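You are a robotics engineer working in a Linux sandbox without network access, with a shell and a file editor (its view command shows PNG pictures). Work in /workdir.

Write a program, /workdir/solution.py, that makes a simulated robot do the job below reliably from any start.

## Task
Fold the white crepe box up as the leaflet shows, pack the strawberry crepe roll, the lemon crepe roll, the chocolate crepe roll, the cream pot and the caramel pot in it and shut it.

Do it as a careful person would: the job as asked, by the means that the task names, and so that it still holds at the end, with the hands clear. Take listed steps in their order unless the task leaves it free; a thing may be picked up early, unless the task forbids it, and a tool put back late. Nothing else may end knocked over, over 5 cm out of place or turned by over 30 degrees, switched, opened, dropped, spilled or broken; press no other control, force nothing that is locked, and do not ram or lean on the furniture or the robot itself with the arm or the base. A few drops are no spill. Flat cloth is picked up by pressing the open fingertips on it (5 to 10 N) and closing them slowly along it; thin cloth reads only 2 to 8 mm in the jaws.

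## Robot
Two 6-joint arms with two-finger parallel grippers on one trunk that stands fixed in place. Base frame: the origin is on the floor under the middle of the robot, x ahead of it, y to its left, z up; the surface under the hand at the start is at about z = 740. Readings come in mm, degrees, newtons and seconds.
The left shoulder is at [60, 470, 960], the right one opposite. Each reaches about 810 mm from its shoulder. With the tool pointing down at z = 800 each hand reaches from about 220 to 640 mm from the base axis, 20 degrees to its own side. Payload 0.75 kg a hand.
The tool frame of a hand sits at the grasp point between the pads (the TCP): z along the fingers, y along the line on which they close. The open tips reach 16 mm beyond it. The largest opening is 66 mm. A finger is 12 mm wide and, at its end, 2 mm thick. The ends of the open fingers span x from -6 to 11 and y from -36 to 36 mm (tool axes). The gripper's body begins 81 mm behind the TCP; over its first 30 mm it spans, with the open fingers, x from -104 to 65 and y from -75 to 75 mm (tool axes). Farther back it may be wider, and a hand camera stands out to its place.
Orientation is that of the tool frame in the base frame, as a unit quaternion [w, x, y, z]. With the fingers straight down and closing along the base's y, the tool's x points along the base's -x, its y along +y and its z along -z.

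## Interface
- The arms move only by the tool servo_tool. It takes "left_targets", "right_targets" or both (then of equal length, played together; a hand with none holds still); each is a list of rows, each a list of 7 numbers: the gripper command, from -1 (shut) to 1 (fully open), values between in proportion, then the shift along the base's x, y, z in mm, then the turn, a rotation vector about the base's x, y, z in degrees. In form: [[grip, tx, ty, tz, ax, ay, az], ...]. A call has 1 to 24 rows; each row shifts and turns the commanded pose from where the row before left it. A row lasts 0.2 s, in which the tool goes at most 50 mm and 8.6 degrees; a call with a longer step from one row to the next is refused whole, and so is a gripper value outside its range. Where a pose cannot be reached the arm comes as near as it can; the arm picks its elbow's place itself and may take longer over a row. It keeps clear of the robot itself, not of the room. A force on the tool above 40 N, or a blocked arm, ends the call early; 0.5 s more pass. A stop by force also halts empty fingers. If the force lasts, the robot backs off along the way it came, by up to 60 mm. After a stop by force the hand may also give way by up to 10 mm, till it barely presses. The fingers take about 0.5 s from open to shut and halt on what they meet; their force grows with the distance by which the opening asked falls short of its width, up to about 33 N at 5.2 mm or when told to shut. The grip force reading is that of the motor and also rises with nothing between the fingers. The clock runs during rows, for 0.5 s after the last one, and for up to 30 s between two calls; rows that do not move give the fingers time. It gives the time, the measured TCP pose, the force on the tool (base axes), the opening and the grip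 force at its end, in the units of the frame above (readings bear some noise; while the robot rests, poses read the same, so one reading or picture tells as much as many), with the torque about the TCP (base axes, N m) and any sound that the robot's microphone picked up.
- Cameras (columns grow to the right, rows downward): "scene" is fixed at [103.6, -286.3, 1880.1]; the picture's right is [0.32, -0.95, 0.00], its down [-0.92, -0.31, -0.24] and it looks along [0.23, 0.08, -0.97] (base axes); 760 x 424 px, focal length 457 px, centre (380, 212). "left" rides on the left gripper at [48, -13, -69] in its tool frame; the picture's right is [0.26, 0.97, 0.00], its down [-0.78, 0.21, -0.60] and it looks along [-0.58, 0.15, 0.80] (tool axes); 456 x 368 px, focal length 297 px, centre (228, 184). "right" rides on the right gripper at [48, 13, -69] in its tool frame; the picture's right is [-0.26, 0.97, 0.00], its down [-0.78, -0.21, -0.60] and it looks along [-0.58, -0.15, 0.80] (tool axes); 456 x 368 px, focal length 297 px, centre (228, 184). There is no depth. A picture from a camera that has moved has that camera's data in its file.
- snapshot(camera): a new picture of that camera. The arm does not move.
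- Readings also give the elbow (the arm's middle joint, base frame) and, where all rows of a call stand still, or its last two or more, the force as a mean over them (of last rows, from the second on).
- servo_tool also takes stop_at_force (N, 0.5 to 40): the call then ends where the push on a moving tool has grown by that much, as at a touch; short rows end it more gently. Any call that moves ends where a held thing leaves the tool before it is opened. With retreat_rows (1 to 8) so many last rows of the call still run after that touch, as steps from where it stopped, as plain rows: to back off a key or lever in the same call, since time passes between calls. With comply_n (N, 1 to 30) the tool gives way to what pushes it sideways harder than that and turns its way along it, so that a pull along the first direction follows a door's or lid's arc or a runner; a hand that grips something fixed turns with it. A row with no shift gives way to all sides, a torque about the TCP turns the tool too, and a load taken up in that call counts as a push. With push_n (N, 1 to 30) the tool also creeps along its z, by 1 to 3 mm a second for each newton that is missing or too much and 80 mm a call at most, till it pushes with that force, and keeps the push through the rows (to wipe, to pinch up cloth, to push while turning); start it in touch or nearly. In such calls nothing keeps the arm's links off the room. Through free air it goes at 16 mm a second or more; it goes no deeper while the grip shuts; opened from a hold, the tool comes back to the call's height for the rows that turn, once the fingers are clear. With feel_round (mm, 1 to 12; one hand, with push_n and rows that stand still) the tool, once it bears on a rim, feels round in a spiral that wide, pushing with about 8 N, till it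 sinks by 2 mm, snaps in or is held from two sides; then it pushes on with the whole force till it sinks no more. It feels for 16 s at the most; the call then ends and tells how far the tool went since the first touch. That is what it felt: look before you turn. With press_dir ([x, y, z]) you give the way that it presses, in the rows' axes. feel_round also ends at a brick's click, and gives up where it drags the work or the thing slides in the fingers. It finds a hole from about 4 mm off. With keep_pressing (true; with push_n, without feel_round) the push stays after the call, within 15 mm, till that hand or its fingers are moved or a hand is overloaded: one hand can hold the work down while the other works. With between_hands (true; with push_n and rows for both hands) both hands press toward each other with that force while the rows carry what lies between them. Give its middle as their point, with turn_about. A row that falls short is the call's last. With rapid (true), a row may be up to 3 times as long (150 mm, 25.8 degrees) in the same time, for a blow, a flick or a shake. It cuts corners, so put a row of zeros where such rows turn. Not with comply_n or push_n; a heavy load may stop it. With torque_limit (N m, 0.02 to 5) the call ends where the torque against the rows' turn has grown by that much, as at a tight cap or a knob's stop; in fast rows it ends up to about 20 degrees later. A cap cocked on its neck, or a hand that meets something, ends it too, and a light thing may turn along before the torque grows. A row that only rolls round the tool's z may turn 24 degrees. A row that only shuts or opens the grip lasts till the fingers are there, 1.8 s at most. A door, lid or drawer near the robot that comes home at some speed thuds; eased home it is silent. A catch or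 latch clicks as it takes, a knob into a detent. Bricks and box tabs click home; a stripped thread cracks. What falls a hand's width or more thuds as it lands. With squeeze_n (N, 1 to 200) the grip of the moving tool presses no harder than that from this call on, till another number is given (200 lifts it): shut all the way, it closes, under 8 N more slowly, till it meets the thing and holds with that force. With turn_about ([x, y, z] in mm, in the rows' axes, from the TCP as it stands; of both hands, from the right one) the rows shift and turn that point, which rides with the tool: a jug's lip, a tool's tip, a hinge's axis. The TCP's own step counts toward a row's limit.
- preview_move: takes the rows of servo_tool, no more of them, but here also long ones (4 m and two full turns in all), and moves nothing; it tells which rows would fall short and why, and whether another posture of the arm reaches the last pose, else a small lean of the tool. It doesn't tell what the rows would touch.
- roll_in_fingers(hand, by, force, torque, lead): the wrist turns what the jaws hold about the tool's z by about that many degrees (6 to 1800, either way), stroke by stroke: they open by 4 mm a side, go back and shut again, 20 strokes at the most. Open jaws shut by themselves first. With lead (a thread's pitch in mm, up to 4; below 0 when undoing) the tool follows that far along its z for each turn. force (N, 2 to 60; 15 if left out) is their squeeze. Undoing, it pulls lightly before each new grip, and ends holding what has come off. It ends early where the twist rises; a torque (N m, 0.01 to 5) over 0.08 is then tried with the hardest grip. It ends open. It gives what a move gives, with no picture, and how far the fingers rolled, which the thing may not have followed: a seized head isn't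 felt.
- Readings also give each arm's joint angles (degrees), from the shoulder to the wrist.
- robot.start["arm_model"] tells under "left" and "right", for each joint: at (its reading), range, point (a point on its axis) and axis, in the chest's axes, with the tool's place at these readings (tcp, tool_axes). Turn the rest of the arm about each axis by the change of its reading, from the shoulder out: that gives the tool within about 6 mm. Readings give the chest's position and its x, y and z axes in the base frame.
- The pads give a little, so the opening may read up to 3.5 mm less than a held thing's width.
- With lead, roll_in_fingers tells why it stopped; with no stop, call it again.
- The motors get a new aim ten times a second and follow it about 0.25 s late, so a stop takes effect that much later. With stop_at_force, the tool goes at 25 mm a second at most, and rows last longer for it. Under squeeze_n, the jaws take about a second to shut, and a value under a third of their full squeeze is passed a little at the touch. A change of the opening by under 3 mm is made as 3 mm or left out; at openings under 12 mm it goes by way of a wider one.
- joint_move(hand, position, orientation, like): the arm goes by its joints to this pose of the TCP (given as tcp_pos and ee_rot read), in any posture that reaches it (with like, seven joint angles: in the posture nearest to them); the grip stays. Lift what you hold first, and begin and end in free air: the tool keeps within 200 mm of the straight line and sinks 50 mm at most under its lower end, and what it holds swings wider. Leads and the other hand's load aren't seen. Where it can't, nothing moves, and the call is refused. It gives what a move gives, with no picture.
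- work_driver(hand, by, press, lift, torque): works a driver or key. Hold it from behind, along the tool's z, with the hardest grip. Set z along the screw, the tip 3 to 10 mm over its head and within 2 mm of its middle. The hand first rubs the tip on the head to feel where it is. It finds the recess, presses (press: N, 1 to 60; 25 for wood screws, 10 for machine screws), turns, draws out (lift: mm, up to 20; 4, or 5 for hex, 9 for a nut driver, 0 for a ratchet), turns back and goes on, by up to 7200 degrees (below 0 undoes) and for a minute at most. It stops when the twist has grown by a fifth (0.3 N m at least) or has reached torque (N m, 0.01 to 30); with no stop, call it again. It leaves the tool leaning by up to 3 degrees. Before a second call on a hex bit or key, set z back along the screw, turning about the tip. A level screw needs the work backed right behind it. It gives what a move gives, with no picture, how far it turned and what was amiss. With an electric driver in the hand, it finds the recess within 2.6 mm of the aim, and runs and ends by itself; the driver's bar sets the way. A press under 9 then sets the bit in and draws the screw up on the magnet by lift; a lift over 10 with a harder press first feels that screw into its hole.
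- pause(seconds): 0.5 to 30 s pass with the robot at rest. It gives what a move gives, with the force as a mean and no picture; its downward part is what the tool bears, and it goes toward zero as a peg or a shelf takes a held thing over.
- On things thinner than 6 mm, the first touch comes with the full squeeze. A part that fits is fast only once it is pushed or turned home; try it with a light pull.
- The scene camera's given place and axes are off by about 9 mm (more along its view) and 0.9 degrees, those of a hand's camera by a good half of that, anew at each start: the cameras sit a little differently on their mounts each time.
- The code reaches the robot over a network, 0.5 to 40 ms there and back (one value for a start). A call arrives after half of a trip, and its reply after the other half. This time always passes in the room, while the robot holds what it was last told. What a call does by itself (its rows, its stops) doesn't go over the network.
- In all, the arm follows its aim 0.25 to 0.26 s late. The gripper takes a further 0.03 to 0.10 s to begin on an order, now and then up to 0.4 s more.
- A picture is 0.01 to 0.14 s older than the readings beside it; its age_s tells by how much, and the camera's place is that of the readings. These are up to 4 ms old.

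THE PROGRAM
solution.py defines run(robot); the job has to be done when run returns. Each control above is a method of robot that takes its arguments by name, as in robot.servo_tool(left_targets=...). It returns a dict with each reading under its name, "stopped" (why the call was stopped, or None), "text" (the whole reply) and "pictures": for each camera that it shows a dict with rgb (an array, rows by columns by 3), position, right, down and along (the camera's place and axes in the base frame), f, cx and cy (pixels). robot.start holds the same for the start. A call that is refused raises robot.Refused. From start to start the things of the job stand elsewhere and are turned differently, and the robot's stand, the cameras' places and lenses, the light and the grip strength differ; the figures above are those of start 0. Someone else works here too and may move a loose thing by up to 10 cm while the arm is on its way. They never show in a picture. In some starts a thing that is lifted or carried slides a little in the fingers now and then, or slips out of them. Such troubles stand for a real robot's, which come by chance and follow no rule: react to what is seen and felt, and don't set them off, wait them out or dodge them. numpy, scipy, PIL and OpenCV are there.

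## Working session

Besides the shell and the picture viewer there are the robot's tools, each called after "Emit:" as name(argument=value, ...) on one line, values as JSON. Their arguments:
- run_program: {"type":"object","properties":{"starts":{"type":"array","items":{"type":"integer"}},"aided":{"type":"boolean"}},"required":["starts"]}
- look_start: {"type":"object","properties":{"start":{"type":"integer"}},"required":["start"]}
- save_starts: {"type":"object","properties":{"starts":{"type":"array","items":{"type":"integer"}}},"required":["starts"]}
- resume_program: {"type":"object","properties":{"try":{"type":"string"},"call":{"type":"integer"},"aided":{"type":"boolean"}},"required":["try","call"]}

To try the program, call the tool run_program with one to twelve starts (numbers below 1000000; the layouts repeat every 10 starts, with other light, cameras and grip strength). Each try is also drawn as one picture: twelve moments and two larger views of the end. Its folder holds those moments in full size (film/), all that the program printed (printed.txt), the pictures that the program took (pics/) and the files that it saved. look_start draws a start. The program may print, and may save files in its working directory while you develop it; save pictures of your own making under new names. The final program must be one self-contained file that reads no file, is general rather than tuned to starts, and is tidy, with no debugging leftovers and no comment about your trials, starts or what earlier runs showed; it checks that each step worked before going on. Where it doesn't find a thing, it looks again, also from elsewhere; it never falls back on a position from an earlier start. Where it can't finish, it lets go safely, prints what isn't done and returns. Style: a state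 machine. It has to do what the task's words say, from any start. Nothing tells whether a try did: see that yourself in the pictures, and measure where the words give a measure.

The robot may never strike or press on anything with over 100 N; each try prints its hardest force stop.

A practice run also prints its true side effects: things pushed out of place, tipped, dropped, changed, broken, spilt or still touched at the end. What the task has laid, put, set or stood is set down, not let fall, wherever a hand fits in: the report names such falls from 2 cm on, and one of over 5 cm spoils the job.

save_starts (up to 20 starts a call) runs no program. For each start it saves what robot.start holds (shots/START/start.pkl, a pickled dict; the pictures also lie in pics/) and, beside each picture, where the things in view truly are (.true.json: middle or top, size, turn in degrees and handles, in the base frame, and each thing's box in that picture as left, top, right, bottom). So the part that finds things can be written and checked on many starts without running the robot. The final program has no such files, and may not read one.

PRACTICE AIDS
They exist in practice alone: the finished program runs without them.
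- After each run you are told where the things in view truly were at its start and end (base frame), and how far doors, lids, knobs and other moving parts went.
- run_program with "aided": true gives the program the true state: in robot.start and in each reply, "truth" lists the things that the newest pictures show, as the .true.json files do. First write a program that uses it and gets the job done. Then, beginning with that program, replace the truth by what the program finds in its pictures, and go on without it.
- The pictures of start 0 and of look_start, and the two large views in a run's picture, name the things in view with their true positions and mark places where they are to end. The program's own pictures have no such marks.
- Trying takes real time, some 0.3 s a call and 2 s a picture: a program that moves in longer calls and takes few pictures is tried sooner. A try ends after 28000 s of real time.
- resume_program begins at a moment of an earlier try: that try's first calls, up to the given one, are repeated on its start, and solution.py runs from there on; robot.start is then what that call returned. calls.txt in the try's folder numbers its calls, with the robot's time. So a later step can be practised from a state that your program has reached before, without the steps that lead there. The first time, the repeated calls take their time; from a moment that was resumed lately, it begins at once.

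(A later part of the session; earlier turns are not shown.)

```bash
cd /workdir; wc -l src/*; cat dev/dry.py; cat dev/harness.py; cat solution.py
```

```text
   101 src/a_base.py
   288 src/b_arm.py
   176 src/c_box.py
   257 src/d_sight.py
    99 src/e_goods.py
   256 src/f_cell.py
   285 src/f_pack.py
   317 src/g_fold.py
   130 src/h_lid.py
   144 src/j_job.py
  2053 total
import sys; sys.path.insert(0,'/workdir/dev')
from core import *
import core
class Dry(Robot):
    def __init__(s,link):
        s.mirrored=False; s.left,s.right=s.arms=Arm('left'),Arm('right'); s.clicks=0; s.time=0; s.gap=(999,0); s.q3=999; s.hook=None; s.watch=False
        for a in s.arms:
            a.read=a.aim=a.reach(Way(vec(250,600*a.side,1020),turn(34*a.side*EZ)@DOWN)); a.order=a.chain(a.aim)[:2]; a.rest=a.aimed()
    def play(s,steps,holding=False,**o):
        n=max(map(len,steps.values())); s.time+=n*.2+.5*(n//24+1)
        for i in range(n):
            for a,p in steps.items():
                q,g,push=p[min(i,len(p)-1)]
                if np.abs(q-a.aim).max()>40: print('  JUMP',a.name,(q-a.aim).round(),sys._getframe(2).f_code.co_name)
                a.read=a.aim=q; a.grip=g; a.opening=max(g,3) if not 40<g<49 else g+5; a.push=push; s.q3=min(s.q3,q[2])
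            if s.watch and (i%3==0 or i==n-1) and norm(s.left.pose().p-s.right.pose().p)<300:
                s.gap=min(s.gap,(round(gap(s.left.solids(),s.right.solids())),sys._getframe(2).f_code.co_name))
    def wait(s,t): s.time+=t; s.clicks+=1
    def settle(s,*a,**k): s.time+=.7
core.Robot=Dry
LAST=[None]; _j=Arm.joints
def _joints(s,p,R): LAST[0]=_j(s,p,R); return LAST[0]
Arm.joints=_joints
Cell.variant=None
Folder.variant=lambda s,low:(5,12,16,5)
Cell.look=lambda s,*a: None
def job(x,y,yaw,angles):
    j=Job(None); j.box=Box(x,y,yaw).folded(angles); return j
def trial(label,pose,angles,f,within=14,watch=True):
    bad=[]; x,y=WORK_POSES[pose]; info=''; q3=999
    for k,(dx,dy,yaw) in enumerate([(0,0,0)]+[(within*cos(a),within*sin(a),s*min(5,within/3)) for a in range(0,360,45) for s in (-1,1)]):
        j=job(x+dx,y+dy,yaw,angles); j.robot.watch=watch and k==0
        try: f(j)
        except Trouble as e: bad.append('(%d,%d,%d)'%(dx,dy,yaw)); why=str(e)+str(LAST[0] if LAST[0] is None else LAST[0].round())
        if k==0: info='t=%.0f gap %s q3 %.0f'%(j.robot.time,j.robot.gap,j.robot.q3)
    print(label,info,'FAIL '+' '.join(bad)+' '+why if bad else '')
S=lambda a,**k:{**{('side',s):a for s in(NEAR,FAR)},**k}
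E=lambda a:{(n,s):a for n in('front ear','back ear') for s in(NEAR,FAR)}
UP={**S(88),**E(85),'front':90,'rim':81,'inner':98}
W={**UP,('wing',NEAR):92,('wing',FAR):92,'flap':66}
if __name__=='__main__':
    trial('sF pinch','far',{},lambda j:j.pinch(j.left,('side',FAR),-72))
    trial('sF pinch2','far',{('side',FAR):21},lambda j:j.pinch(j.left,('side',FAR),-72),22)
    trial('sF crease','far',{('side',FAR):34},lambda j:j.crease(j.left,('side',FAR),-72,141,[20]),22)
    trial('sN pinch','near',{},lambda j:j.pinch(j.left,('side',NEAR),72))
    trial('sN crease','near',{('side',NEAR):34},lambda j:j.crease(j.left,('side',NEAR),72,142,[20]),22)
    trial('inner pinch','near',S(84),lambda j:j.pinch(j.left,'inner',-18))
    trial('inner crease','near',S(84,inner=30),lambda j:j.crease(j.left,'inner',-18,140,[2]),22)
    for sd in (NEAR,FAR): trial('ears %d'%sd,'front',S(78,inner=70),lambda j:j.fold_ears(sd))
    def front(j): j.roll_front(); j.fork(); j.seat_tabs(); j.park()
    trial('front','front',{**S(84,inner=70,front=36),**E(84)},front,20)
    for n,al in ((('wing',NEAR),-30),(('wing',FAR),30),('flap',0)):
        trial(f'{n} pinch','lid',UP,lambda j:j.pinch(j.right,n,al),22)
        trial(f'{n} hem','lid',{**UP,n:35},lambda j:j.hem(j.right,n,al,125 if n=='flap' else 170),22)
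    trial('lift','lid',W,lambda j:(j.hold_rim(),j.lift_lid()),22)
    trial('shut','lid',{**W,'back':10,'lid':6},lambda j:(j.hold_rim(),j.push_lid(),j.tuck_flap(),j.park()),22)
    trial('reshut','lid',{**W,'back':45,'lid':45},lambda j:(j.hold_rim(),j.push_lid(),j.tuck_flap(),j.park()),22)
from core import *
import core,os,traceback,re
SHORT={'box':'base','front wall':'front','back wall':'back','lid':'lid','lid flap':'flap','inner wall':'inner'}
class Link:
    def __init__(s,robot): s.r=robot; s.n=0; s.start=robot.start; s.truth={}; s.fresh=set(); s.when=-1; s.note(robot.start)
    def note(s,rep):
        if 'truth' in rep:
            new={t['name'].replace('white crepe box ','').replace('white crepe ',''):t for t in rep['truth']}; s.truth.update(new)
            s.fresh=set(new)|(s.fresh if rep.get('t')==s.when else set()); s.when=rep.get('t')
        s.last=rep
        extra=[l for l in rep.get('text','').split('\n') if l and not l.startswith(('t:','left_','right_','chest','left joints','right joints','truth','picture','Picture','stops so far'))]
        return extra
    def __getattr__(s,name):
        f=getattr(s.r,name)
        def g(**kw):
            rep=f(**kw); s.n+=1; extra=s.note(rep)
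            if extra and name!='snapshot': print('!!',s.n,[e[:160] for e in extra])
            return rep
        return g
def tname(name,mirrored=False):
    if isinstance(name,str): return {'front':'front wall','rim':'wall top','inner':'inner wall','back':'back wall','flap':'lid flap'}.get(name,name)
    return ('right ' if (name[1]==NEAR)!=mirrored else 'left ')+{'wing':'lid wing'}.get(name[0],name[0])
def sname(n): return n if isinstance(n,str) else ''.join(w[0] for w in n[0].split())+('N' if n[1]<0 else 'F')
def true(job,name):
    T=job.robot.link.truth; k=tname(name,job.robot.mirrored)
    return T.get(k,{}).get('now',np.nan)
def report(job,tag=''):
    L=job.robot.link; b=job.box; T=L.truth.get('box',{})
    s=' '.join(f'{sname(n)}={b[n]:.0f}/{true(job,n):.0f}' for n in NAMES[1:] if abs(b[n])>1 or abs(true(job,n))>1)
    print(f'[{L.n} t{job.robot.time:.0f}]',tag,'box',b.pose[[0,1,5]],T.get('centre'),T.get('yaw'),T.get('tilt') or '',s)
def felt(arm):
    q=arm.aim; d=q+arm.lag(q,arm.bearable(q,arm.push))-(arm.read+arm.offset)-arm.lag(q,ZERO)
    A=np.column_stack([arm.lag(q,e)-arm.lag(q,ZERO) for e in np.eye(3)]); w=1/(PLAY+.05)
    return np.linalg.lstsq(A*w[:,None],d*w,rcond=None)[0]
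def show(job,arm,tag='',point=TIP,*names):
    a=arm.aimed(); print(f'[{job.robot.link.n}]',tag,arm.name[0],'at',arm.place(point),'err',arm.place(point)-a.p-a.R@point,'F',arm.force,'ex',felt(arm),'op',arm.opening,*[f'{sname(n)}={true(job,n)}' for n in names])
def save(job,name):
    L=job.robot.link; job.robot.link=None; pickle.dump((L.n,L.truth,job),open(f'st_{name}.pkl','wb')); job.robot.link=L; print('SAVED',name,'call',L.n)
def restore(robot,run,name):
    n,truth,job=pickle.load(open(f'/workdir/runs/{run}/st_{name}.pkl','rb')); L=Link(robot); L.n=n; L.truth={**truth,**L.truth}; job.robot.link=L
    if isinstance(job.unsure,dict): job.unsure=[]
    for it in job.items: it.__dict__.setdefault('berth',None)
    job.__class__=core.Job; job.robot.__dict__.setdefault("clicks",0)
    return job
def adopt(robot,run,name,call):
    job=restore(robot,run,name); r=job.robot; r.link.n=call; r.take(robot.start)
    for a in r.arms: r.restart(a); a.sense[:]=0; a.grip=a.opening
    T=r.link.truth; b=job.box
    for n in NAMES[1:]:
        if np.isfinite(true(job,n)): b[n]=true(job,n)
    c=T['box']['centre']; b.pose[:2]=c[0],c[1]*r.flip()[1]; b.pose[5]=wrap((T['box']['yaw']+180)*r.flip()[1]+(180 if r.mirrored else 0))
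    return job
def truebox(job):
    r=job.robot; T=r.link.truth; b=job.box.folded({})
    for n in NAMES[1:]:
        if np.isfinite(true(job,n)): b[n]=true(job,n)
    c=T['box']['centre']; b.pose[:2]=c[0],c[1]*r.flip()[1]; b.pose[5]=wrap((T['box']['yaw']+180)*r.flip()[1]+(180 if r.mirrored else 0))
    return b
def verbose(job):
    def note(arm,name,tag):
        _note(job,arm,name,tag); T=job.robot.link.truth['box']; print('       box',T.get('centre'),T.get('tilt'),T.get('yaw'))
    Cell.note=lambda self,*a: note(*a)
ASSIST=[False]; CAP=[1500]
_update=Cell.update
def update(self,views):
    k=dict(unsure=list(self.unsure)); prior=self.box.folded({}); L=self.robot.link; n=L.n; T=L.truth; err=None
    try: _update(self,views)
    except Trouble as e: err=e
    if 'box' in T: pickle.dump(dict(views=[slim(v) for v in views],prior=prior,args=k,truth=truebox(self),post=self.box.folded({}),fresh=L.fresh),open(f'look_{n:04d}.pkl','wb'))
    sheet([draw(v,self.box) for v in views],len(views),f'look_{n:04d}.jpg')
    report(self,'look '+' '.join('%s%.2f'%((v.arm.name if v.arm else 's')[0],v.agreement(self.box)) for v in views))
    if err: raise err
    if 'box' in T:
        t=truebox(self)
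        for nm in NAMES[1:]:
            if tname(nm,self.robot.mirrored) in L.fresh and abs(t[nm]-self.box[nm])>8:
                print('ASSIST',sname(nm),round(self.box[nm]),t[nm])
                if ASSIST[0]: self.box[nm]=t[nm]
    return views
Cell.update=update
def slim(v):
    import copy
    v=copy.copy(v); v.tints=None; v.arm=copy.deepcopy(v.arm); v.error=v.arm.mount if v.arm else v.error.copy(); return v
def fat(v):
    v.tints=tint_image(v.rgb); v.slack[:]=0; v.width=1.7 if v.arm else 1.0; v.update()
    if not hasattr(v,'clear'):
        grid=np.dstack(np.meshgrid(*(np.arange(3,size+3,6) for size in v.size))); ends=v.eye+1300*v.rays(grid.reshape(-1,2))
        c=hidden(v.blocks,v.eye,ends,9)
        if v.arm: c|=hidden(v.own,v.eye,ends,3.5)
        v.clear=~c.reshape(grid.shape[:2])
    return v
_step=core.Job.step
def step(self,state):
    L=self.robot.link; self.state=state; CUR[0]=self
    keep=(self.chart,self.bare,self.overhead,self.clutter); self.chart=self.bare=self.overhead=self.clutter=None
    self.robot.link=None; pickle.dump((L.n,L.truth,self),open(f'st_{L.n}.pkl','wb')); self.robot.link=L
    self.chart,self.bare,self.overhead,self.clutter=keep
    print(f'== {state} call {L.n} t {self.robot.time:.0f} cpu {time.process_time():.0f}')
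    if self.robot.time>CAP[0] and state not in ('lid_up','lid_over'): print('Not done: cap'); return 'done'
    try: return _step(self,state)
    except Trouble as e:
        print('TROUBLE',L.n,' < '.join(f.name for f in traceback.extract_tb(e.__traceback__)[:1:-1])); report(self); raise
core.Job.step=step
_find=Chart.find; _init=Chart.__init__; CUR=[None]
def init(s,view,*a): _init(s,view,*a); s.view=view; s.grey=a[0]
def find(s,item,least,*a):
    f=_find(s,item,least,*a); j=CUR[0]
    if j is None: return f
    L=j.robot.link; t=L.truth.get(item.name); v=s.view
    c=np.array(t['centre'])*j.robot.flip() if t else None
    if v.arm or f is None or c is None or norm((f[0]-c)[:2])>15:
        print(f'[{L.n}] find',item.name[:5],'by',v.arm.name if v.arm else 'scene','%.2f'%s.score,None if f is None or c is None else (f[0]-c)[:2],'' if item.name in L.fresh else 'stale',c)
    if v.arm or f is None: pickle.dump(dict(view=slim(v),grey=s.grey,item=item.name,truth=t,flip=j.robot.flip(),middle=s.points[s.points.shape[0]//2,s.points.shape[1]//2],half=s.points.shape[0]//2*s.step,pad=v.arm.place(PAD) if v.arm else None),open(f'find_{L.n:04d}.pkl','wb'))
    return f
Chart.find=find; Chart.__init__=init
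def resume(robot,run,call):
    j=restore(robot,run,call); j.run(j.state); final(j)
def final(j):
    L=j.robot.link; j.robot.picture('scene'); report(j,'END')
    print('ITEMS',[(k.split()[0],t['centre'],t.get('tilt')) for k,t in L.truth.items() if k.endswith(('roll','pot'))])
def startno(): return int(re.search(r'start(\d+)',os.getcwd()).group(1))
def experiment(f):
    def run(robot):
        out=sys.stdout; sys.stdout=open('log.txt','w',buffering=1)
        try: f(robot)
        except Exception:
            print(traceback.format_exc()[-900:]); print('ABORTED',file=out)
        sys.stdout=out
    return run
def _note(self,arm,name,tag): show(self,arm,tag,TIP,*(name if isinstance(name,list) else [name]))
Cell.note=_note
Job=core.Job
import sys; sys.path.insert(0,'/workdir/dev')
from harness import *
@experiment
def run(robot):
    resume(robot,'105_start4',355)
```

```bash
cd /workdir; cat src/a_base* src/b_arm*
```

```text
"""Fold a roll-end box up from its flat blank, pack it and shut it, with two arms.

Lengths are in mm, angles in degrees and forces in N.  The program works in a frame in which the
blank's lid lies to the robot's right; if it lies to the left, readings and orders are mirrored.
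"""
import re
from collections import Counter, namedtuple
from contextlib import suppress
from copy import copy
from functools import partial
from itertools import product

import cv2
import numpy as np
from scipy import ndimage
from scipy.spatial import ConvexHull
from scipy.spatial.transform import Rotation

TABLE = 740.0
EX, EY, EZ = np.eye(3)
ZERO = np.zeros(3)


class Trouble(Exception):
    """A step did not go as planned."""


class Slipped(Trouble):
    """What the fingers held has left them."""


# ---------------------------------------------------------------------------------- geometry

def vec(*values):
    return np.array(values, float)


def norm(v):
    return float(np.linalg.norm(v))


def unit(v):
    return np.asarray(v, float) / norm(v)


def sin(angle):
    return np.sin(np.radians(angle))


def cos(angle):
    return np.cos(np.radians(angle))


def atan2(y, x):
    return np.degrees(np.arctan2(y, x))


def wrap(angle):
    return (angle + 180) % 360 - 180


def turn(rotation_vector):
    return cv2.Rodrigues(np.radians(np.asarray(rotation_vector, float)))[0]


def turn_vector(matrix):
    return Rotation.from_matrix(matrix).as_rotvec(degrees=True)


def tool_axes(along, closing):
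    """The tool's orientation with its fingers along one direction and closing along another."""
    z = unit(along)
    y = unit(closing - z * (z @ closing))
    return np.column_stack([np.cross(y, z), y, z])


class Solid:
    """A convex body, given by its corners."""

    def __init__(self, corners):
        self.corners = np.array(corners, float)
        planes = np.unique(ConvexHull(self.corners).equations.round(5), axis=0)
        self.normals, self.offsets = planes[:, :3], planes[:, 3]

    @classmethod
    def block(cls, xs, ys, zs):
        return cls([(x, y, z) for x in xs for y in ys for z in zs])

    def distance(self, points):
        """How far each point lies outside (less than the true distance near corners)."""
        return (points @ self.normals.T + self.offsets).max(-1)

    def hides(self, eye, points, margin=0.0):
        """Whether the body lies between the eye and each point."""
        start = self.normals @ eye + self.offsets - margin
        rate = (points - eye) @ self.normals.T
        with np.errstate(divide='ignore', invalid='ignore'):
            at = -start / rate
        enter = np.where(rate < 0, at, 0).max(1)
        leave = np.where(rate >= 0, at, 1).min(1)
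        return np.maximum(enter, 0) < np.minimum(leave, 1)
# -------------------------------------------------------------------------------------- arms

OPEN = 66.0
TIP = vec(2.5, 0, 16)                       # the middle of the shut fingertips, in tool axes
DOWN = np.diag([-1.0, 1.0, -1.0])
MOST = 35.0                                 # the largest force reading that is planned for
JOINT_LOW = vec(-175, -102, 4, -172, 12, -172)
JOINT_HIGH = vec(175, 68, 176, 172, 124, 172)
PLAY = vec(.15, .68, .42, .2, .22, .2)      # how far friction keeps each joint behind its aim
SAG = vec(0, .16, .17, 1.0, .1, .3)         # how far each joint gives to gravity, per N m
GIVE = vec(.8, .21, .21, .8, .35, 2.0)      # how far it gives to a load on the tool, per N m

BODY = [Solid.block((-24, 24), (-75, 75), (-125, -81)),
        Solid.block((38, 68), (-35, 35), (-95, -58)),
        Solid.block((-104, -24), (-45, 45), (-145, -92)),
        Solid.block((-35, 35), (-35, 35), (-200, -125))]
FINGER = Solid([(TIP[0] + x * half, y, z) for x in (-1, 1)
                for z, half, thick in ((16, 6, 2), (-39, 23, 20), (-62, 30, 20), (-81, 30, 20))
                for y in (0, thick)])
LINK = Solid.block((-32, 32), (-32, 32), (-30, 335))
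STAND = [(solid, ZERO, np.eye(3)) for solid in [Solid.block((-280, 178), (-600, 600), (790, 830))] + [
    Solid([(60 + radius * cos(angle), y + radius * sin(angle), z) for angle in range(0, 360, 60)
           for radius, z in ((85, 830), (55, 990))]) for y in (470, -470)]]

Way = namedtuple('Way', 'p R grip push', defaults=(None, None))
Way.__doc__ = """A pose of the TCP, with the opening and the force to exert there."""


def way(place, axes, point=TIP, grip=None, push=None):
    """The Way that puts a point of the tool at a place."""
    return Way(place - axes @ point, axes, grip, push)


def finger_tip(side, opening=OPEN):
    """The inner edge of the tip of the finger on the tool's +y or -y side."""
    return TIP + vec(0, side * opening / 2, 0)


class Arm:
    """One arm: its kinematics, its errors and what it was last told."""

    def __init__(self, name):
        self.name = name
        self.side = 1 if name == 'left' else -1
        self.shoulder = vec(60, 470 * self.side, 960)
        self.offset = np.zeros(6)       # true less read joint angles
        self.mount = np.zeros(6)        # shift and turn of the camera on its mount
        self.sense = np.zeros(6)        # which way each joint last moved
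        self.read = self.aim = self.order = self.rest = None
        self.force = ZERO
        self.opening = self.grip = OPEN
        self.push = ZERO

    def chain(self, q):
        """The TCP's place and axes, and a point on and the direction of each joint's axis."""
        roll = -self.side * EZ
        links = ((ZERO, roll), (ZERO, EY), (vec(59.5, 0, 300), EY),
                 (300 * EZ, roll), (ZERO, EY), (ZERO, roll))
        p, R, points, axes = self.shoulder, np.eye(3), [], []
        for (shift, axis), angle in zip(links, q):
            p = p + R @ shift
            points.append(p)
            axes.append(R @ axis)
            R = R @ turn(axis * angle)
        return p + 199.8 * R[:, 2], R, np.array(points), np.array(axes)

    def joints(self, p, R):
        """The joint angles for a pose of the TCP, or None if it is too far away."""
        wrist = p - 199.8 * R[:, 2] - self.shoulder
        upper, skew = np.hypot(59.5, 300), atan2(59.5, 300)
        c = (wrist @ wrist - upper ** 2 - 300 ** 2) / (600 * upper)
        if abs(c) > 1:
            return None
        bend = np.degrees(np.arccos(c))
        waist = atan2(wrist[1], wrist[0])
        lift = atan2(norm(wrist[:2]), wrist[2]) - atan2(300 * sin(bend), upper + 300 * c) - skew
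        M = (turn(waist * EZ) @ turn((lift + bend + skew) * EY)).T @ R
        s = -self.side
        return vec(s * waist, lift, bend + skew, s * atan2(M[1, 2], M[0, 2]),
                   atan2(norm(M[:2, 2]), M[2, 2]), s * atan2(M[2, 1], -M[2, 0]))

    def reach(self, target):
        """The joint angles for a Way, or None if the arm can't take it with room to spare."""
        q = self.joints(target.p, target.R)
        if q is None or q[2] < 28 or np.any(q < JOINT_LOW) or np.any(q > JOINT_HIGH):
            return None
        return q

    def follows(self, path):
        """Whether the arm can pass through these Ways without its wrist swinging round between them."""
        joints = [self.reach(target) for target in path]
        return all(q is not None for q in joints) and np.abs(np.diff(joints, axis=0)).max() < 70

    def pose(self):
        """Where the TCP truly is."""
        return Way(*self.chain(self.read + self.offset)[:2])

    def aimed(self):
        """Where the TCP is meant to be."""
        return Way(*self.chain(self.aim)[:2])

    def place(self, point=TIP):
        p, R = self.pose()[:2]
        return p + R @ point

    def lag(self, q, push):
        """How far the joints stay behind their orders at these angles."""
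        p, R, points, axes = self.chain(q)
        elbow, wrist = points[2], points[3]
        moment = GIVE * np.sum(np.cross(axes, p - points) * push, 1) / 1000
        for last, mass, middle in ((2, .8, (self.shoulder + elbow) / 2), (3, .7, (elbow + wrist) / 2),
                                   (6, .8, wrist + R @ vec(-10, 0, 100))):
            moment[:last] += (SAG * np.cross(axes, middle - points)[:, 2])[:last] * mass * 9.81e-3
        return moment + PLAY * self.sense

    def bearable(self, q, push):
        """As much of a push as keeps the force reading, with the joints' friction in it, off its limit."""
        p, _, points, axes = self.chain(q)
        levers = np.hstack([np.cross(axes, p - points) / 1000, axes])
        friction = np.linalg.solve(levers, PLAY * self.sense / GIVE)[:3]
        return next((push * share for share in np.arange(1, .3, -.03) if norm(push * share + friction) < MOST), push * .3)

    def row(self, q, grip, push):
        """The servo row that brings the joints to these true angles."""
        self.sense = np.clip(self.sense + (q - self.aim) / .08, -1, 1)
        self.aim, self.grip, self.push = q, grip, push
        p, R = self.chain(q - self.offset + self.lag(q, self.bearable(q, push)))[:2]
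        (p0, R0), self.order = self.order, (p, R)
        return [np.clip(2 * grip / OPEN - 1, -1, 1), *(p - p0), *turn_vector(R @ R0.T)]

    def learn(self):
        """Work out, from where the arm has come to rest in free air, what the robot takes its order to be."""
        error = self.aim - self.read - self.offset
        stuck = np.abs(self.sense) < .9
        share = stuck * (np.clip(self.sense + error / PLAY, -1, 1) - self.sense) * PLAY
        self.order = self.chain(self.aim - self.offset + self.lag(self.aim, ZERO) - error + share)[:2]
        return error

    def solids(self, q=None, opening=None):
        """The arm's bodies, each as (solid, origin, axes)."""
        p, R, points, _ = self.chain(self.read + self.offset if q is None else q)
        half = (self.opening if opening is None else opening) / 2
        parts = [(body, p, R) for body in BODY]
        parts += [(FINGER, p + R[:, 1] * s * half, R * vec(1, s, 1)) for s in (1, -1)]
        for a, b in ((points[0], points[2]), (points[2], points[3])):
            parts.append((LINK, a, tool_axes(b - a, np.cross(b - a, EZ) + 1e-6 * EY)))
        return parts


class Robot:
    """The two arms, moved in true coordinates, and the cameras."""

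    def __init__(self, link):
        self.link = link
        self.mirrored = False
        self.left, self.right = self.arms = Arm('left'), Arm('right')
        self.clicks = 0
        self.take(link.start)
        for arm in self.arms:
            self.restart(arm)
            arm.order = (arm.order[0] + vec(1, 0, 8), DOWN)

    def outer(self, name):
        """What the robot calls this hand or camera."""
        return {'left': 'right', 'right': 'left'}.get(name, name) if self.mirrored else name

    def flip(self):
        return vec(1, -1 if self.mirrored else 1, 1)

    def mirror(self):
        """Swap left and right in all that follows."""
        self.mirrored = not self.mirrored
        self.left, self.right = self.arms = self.right, self.left
        m = vec(1, -1, 1)
        for arm, name in zip(self.arms, ('left', 'right')):
            arm.name, arm.side, arm.shoulder = name, -arm.side, arm.shoulder * m
            arm.order = (arm.order[0] * m, arm.order[1] * np.outer(m, m))

    def take(self, reply):
        m = self.flip()
        for arm in self.arms:
            name = self.outer(arm.name)
            w, x, y, z = reply[name + '_ee_rot']
            R = Rotation.from_quat([x, y, z, w]).as_matrix() * np.outer(m, m)
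            q = arm.joints(np.array(reply[name + '_tcp_pos']) * m, R)
            arm.read = np.delete(reply[name + '_joint angles'], 2) if q is None else q
            arm.opening = reply[name + '_opening']
            arm.force = np.array(reply[name + '_force']) * m
        self.time = reply['t']
        self.clicks += sum(line.count('click') for line in reply['text'].splitlines() if line.startswith('heard'))

    @staticmethod
    def restart(arm):
        """After a stop the orders go on from where the arm stands."""
        arm.aim, arm.order, arm.push = arm.read + arm.offset, arm.chain(arm.read)[:2], ZERO

    def play(self, steps, holding=False, **options):
        """Send each arm through its list of (joint angles, opening, push)."""
        m = self.flip()
        signs = np.r_[1, m, m * m[1]]
        table, owners = [], []
        for i in range(max(map(len, steps.values()))):
            rows = np.array([signs * arm.row(*path[min(i, len(path) - 1)]) for arm, path in steps.items()])
            parts = int(max(max(norm(row[1:4]) / 49, norm(row[4:]) / 8.5) for row in rows)) + 1
            rows[:, 1:] /= parts
            table, owners = table + [rows] * parts, owners + [i] * parts
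        for first in range(0, len(table), 24):
            chunk = np.array(table[first:first + 24])
            rows = {self.outer(arm.name) + '_targets': chunk[:, i].tolist() for i, arm in enumerate(steps)}
            reply = self.link.servo_tool(**rows, **options)
            self.take(reply)
            why = reply['stopped'] or ('out of reach' if any('reach' in key for key in reply) else '')
            if not why:
                continue
            for arm in steps:
                self.restart(arm)
            if 'left the tool' not in why:
                raise Trouble(f'the move was stopped: {why}')
            if holding:
                raise Slipped('what the fingers held has left them')
            row = re.search(r'row (\d+)', why)
            done = owners[first + min(int(row[1]) if row else 24, len(chunk)) - 1]
            return self.play({arm: path[min(done, len(path) - 1):] for arm, path in steps.items()}, **options)

    def move(self, paths, speed=26.0, spin=5.5, hold=0, **options):
        """Move the arms in straight lines through their Ways, which they pass together."""
        paths = {arm: [path] if isinstance(path, Way) else path for arm, path in paths.items()}
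        now = {arm: arm.aimed()._replace(grip=arm.grip, push=arm.push) for arm in paths}
        steps = {arm: [] for arm in paths}
        for i in range(max(map(len, paths.values()))):
            legs, count = {}, 1
            for arm, path in paths.items():
                a, b = now[arm], path[min(i, len(path) - 1)]
                b = Way(b.p, b.R, a.grip if b.grip is None else b.grip, ZERO if b.push is None else b.push)
                swing = turn_vector(b.R @ a.R.T)
                count = max(count, int(np.ceil(max(norm(b.p - a.p) / speed + norm(b.push - a.push) / 12, norm(swing) / spin) - 1e-3)))
                legs[arm], now[arm] = (a, b, swing), b
            for arm, (a, b, swing) in legs.items():
                for t in np.arange(1, count + 1) / count:
                    q = arm.reach(Way(a.p + (b.p - a.p) * t, turn(swing * t) @ a.R))
                    if q is None:
                        raise Trouble(f'the {self.outer(arm.name)} arm does not reach {b.p.round()}')
                    steps[arm].append((q, a.grip + (b.grip - a.grip) * t, a.push + (b.push - a.push) * t))
        self.play({arm: path + path[-1:] * hold for arm, path in steps.items()}, **options)

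    def swing(self, targets):
        """Move the arms through free air, each joint evenly."""
        steps = {}
        for arm, target in targets.items():
            end = arm.reach(target)
            if end is None:
                raise Trouble(f'the {self.outer(arm.name)} arm does not reach {target.p.round()}')
            probe = [arm.chain(q) for q in np.linspace(arm.aim, end, 11)]
            pace = max(max(norm(a[0] - b[0]) / 34, norm(turn_vector(a[1] @ b[1].T)) / 6.8)
                       for a, b in zip(probe, probe[1:]))
            grip = arm.grip if target.grip is None else target.grip
            steps[arm] = [(q, grip, ZERO) for q in np.linspace(arm.aim, end, int(10 * pace) + 2)[1:]]
        self.play(steps)
        for arm in steps:
            arm.learn()

    def settle(self, *arms, within=0.7):
        """Correct what the arms, in free air, still are off their aims."""
        for _ in range(2):
            off = [arm for arm in arms if norm(arm.pose().p - arm.aimed().p) > within]
            if not off:
                break
            for arm in off:
                error = arm.learn()
                arm.sense = np.where(np.abs(error) > .04, np.sign(error), arm.sense)
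            self.play({arm: [(arm.aim, arm.grip, ZERO)] for arm in off})

    def set_grip(self, arm, opening, rows=3, **options):
        self.play({arm: [(arm.aim, opening, arm.push)] * rows}, **options)

    def wait(self, seconds):
        self.take(self.link.pause(seconds=seconds))

    def picture(self, camera):
        """A new picture, as (pixels, focal length, centre, camera place, camera axes)."""
        name = self.outer(camera)
        shot = self.link.snapshot(camera=name)['pictures'][name]
        m = self.flip()
        rgb, centre = np.asarray(shot['rgb']), vec(shot['cx'], shot['cy'])
        axes = np.column_stack([shot['right'], shot['down'], shot['along']]) * m[:, None]
        if self.mirrored:
            rgb, centre[0], axes[:, 0] = rgb[:, ::-1].copy(), rgb.shape[1] - centre[0], -axes[:, 0]
        return rgb, shot['f'], centre - .5, np.array(shot['position']) * m, axes
```

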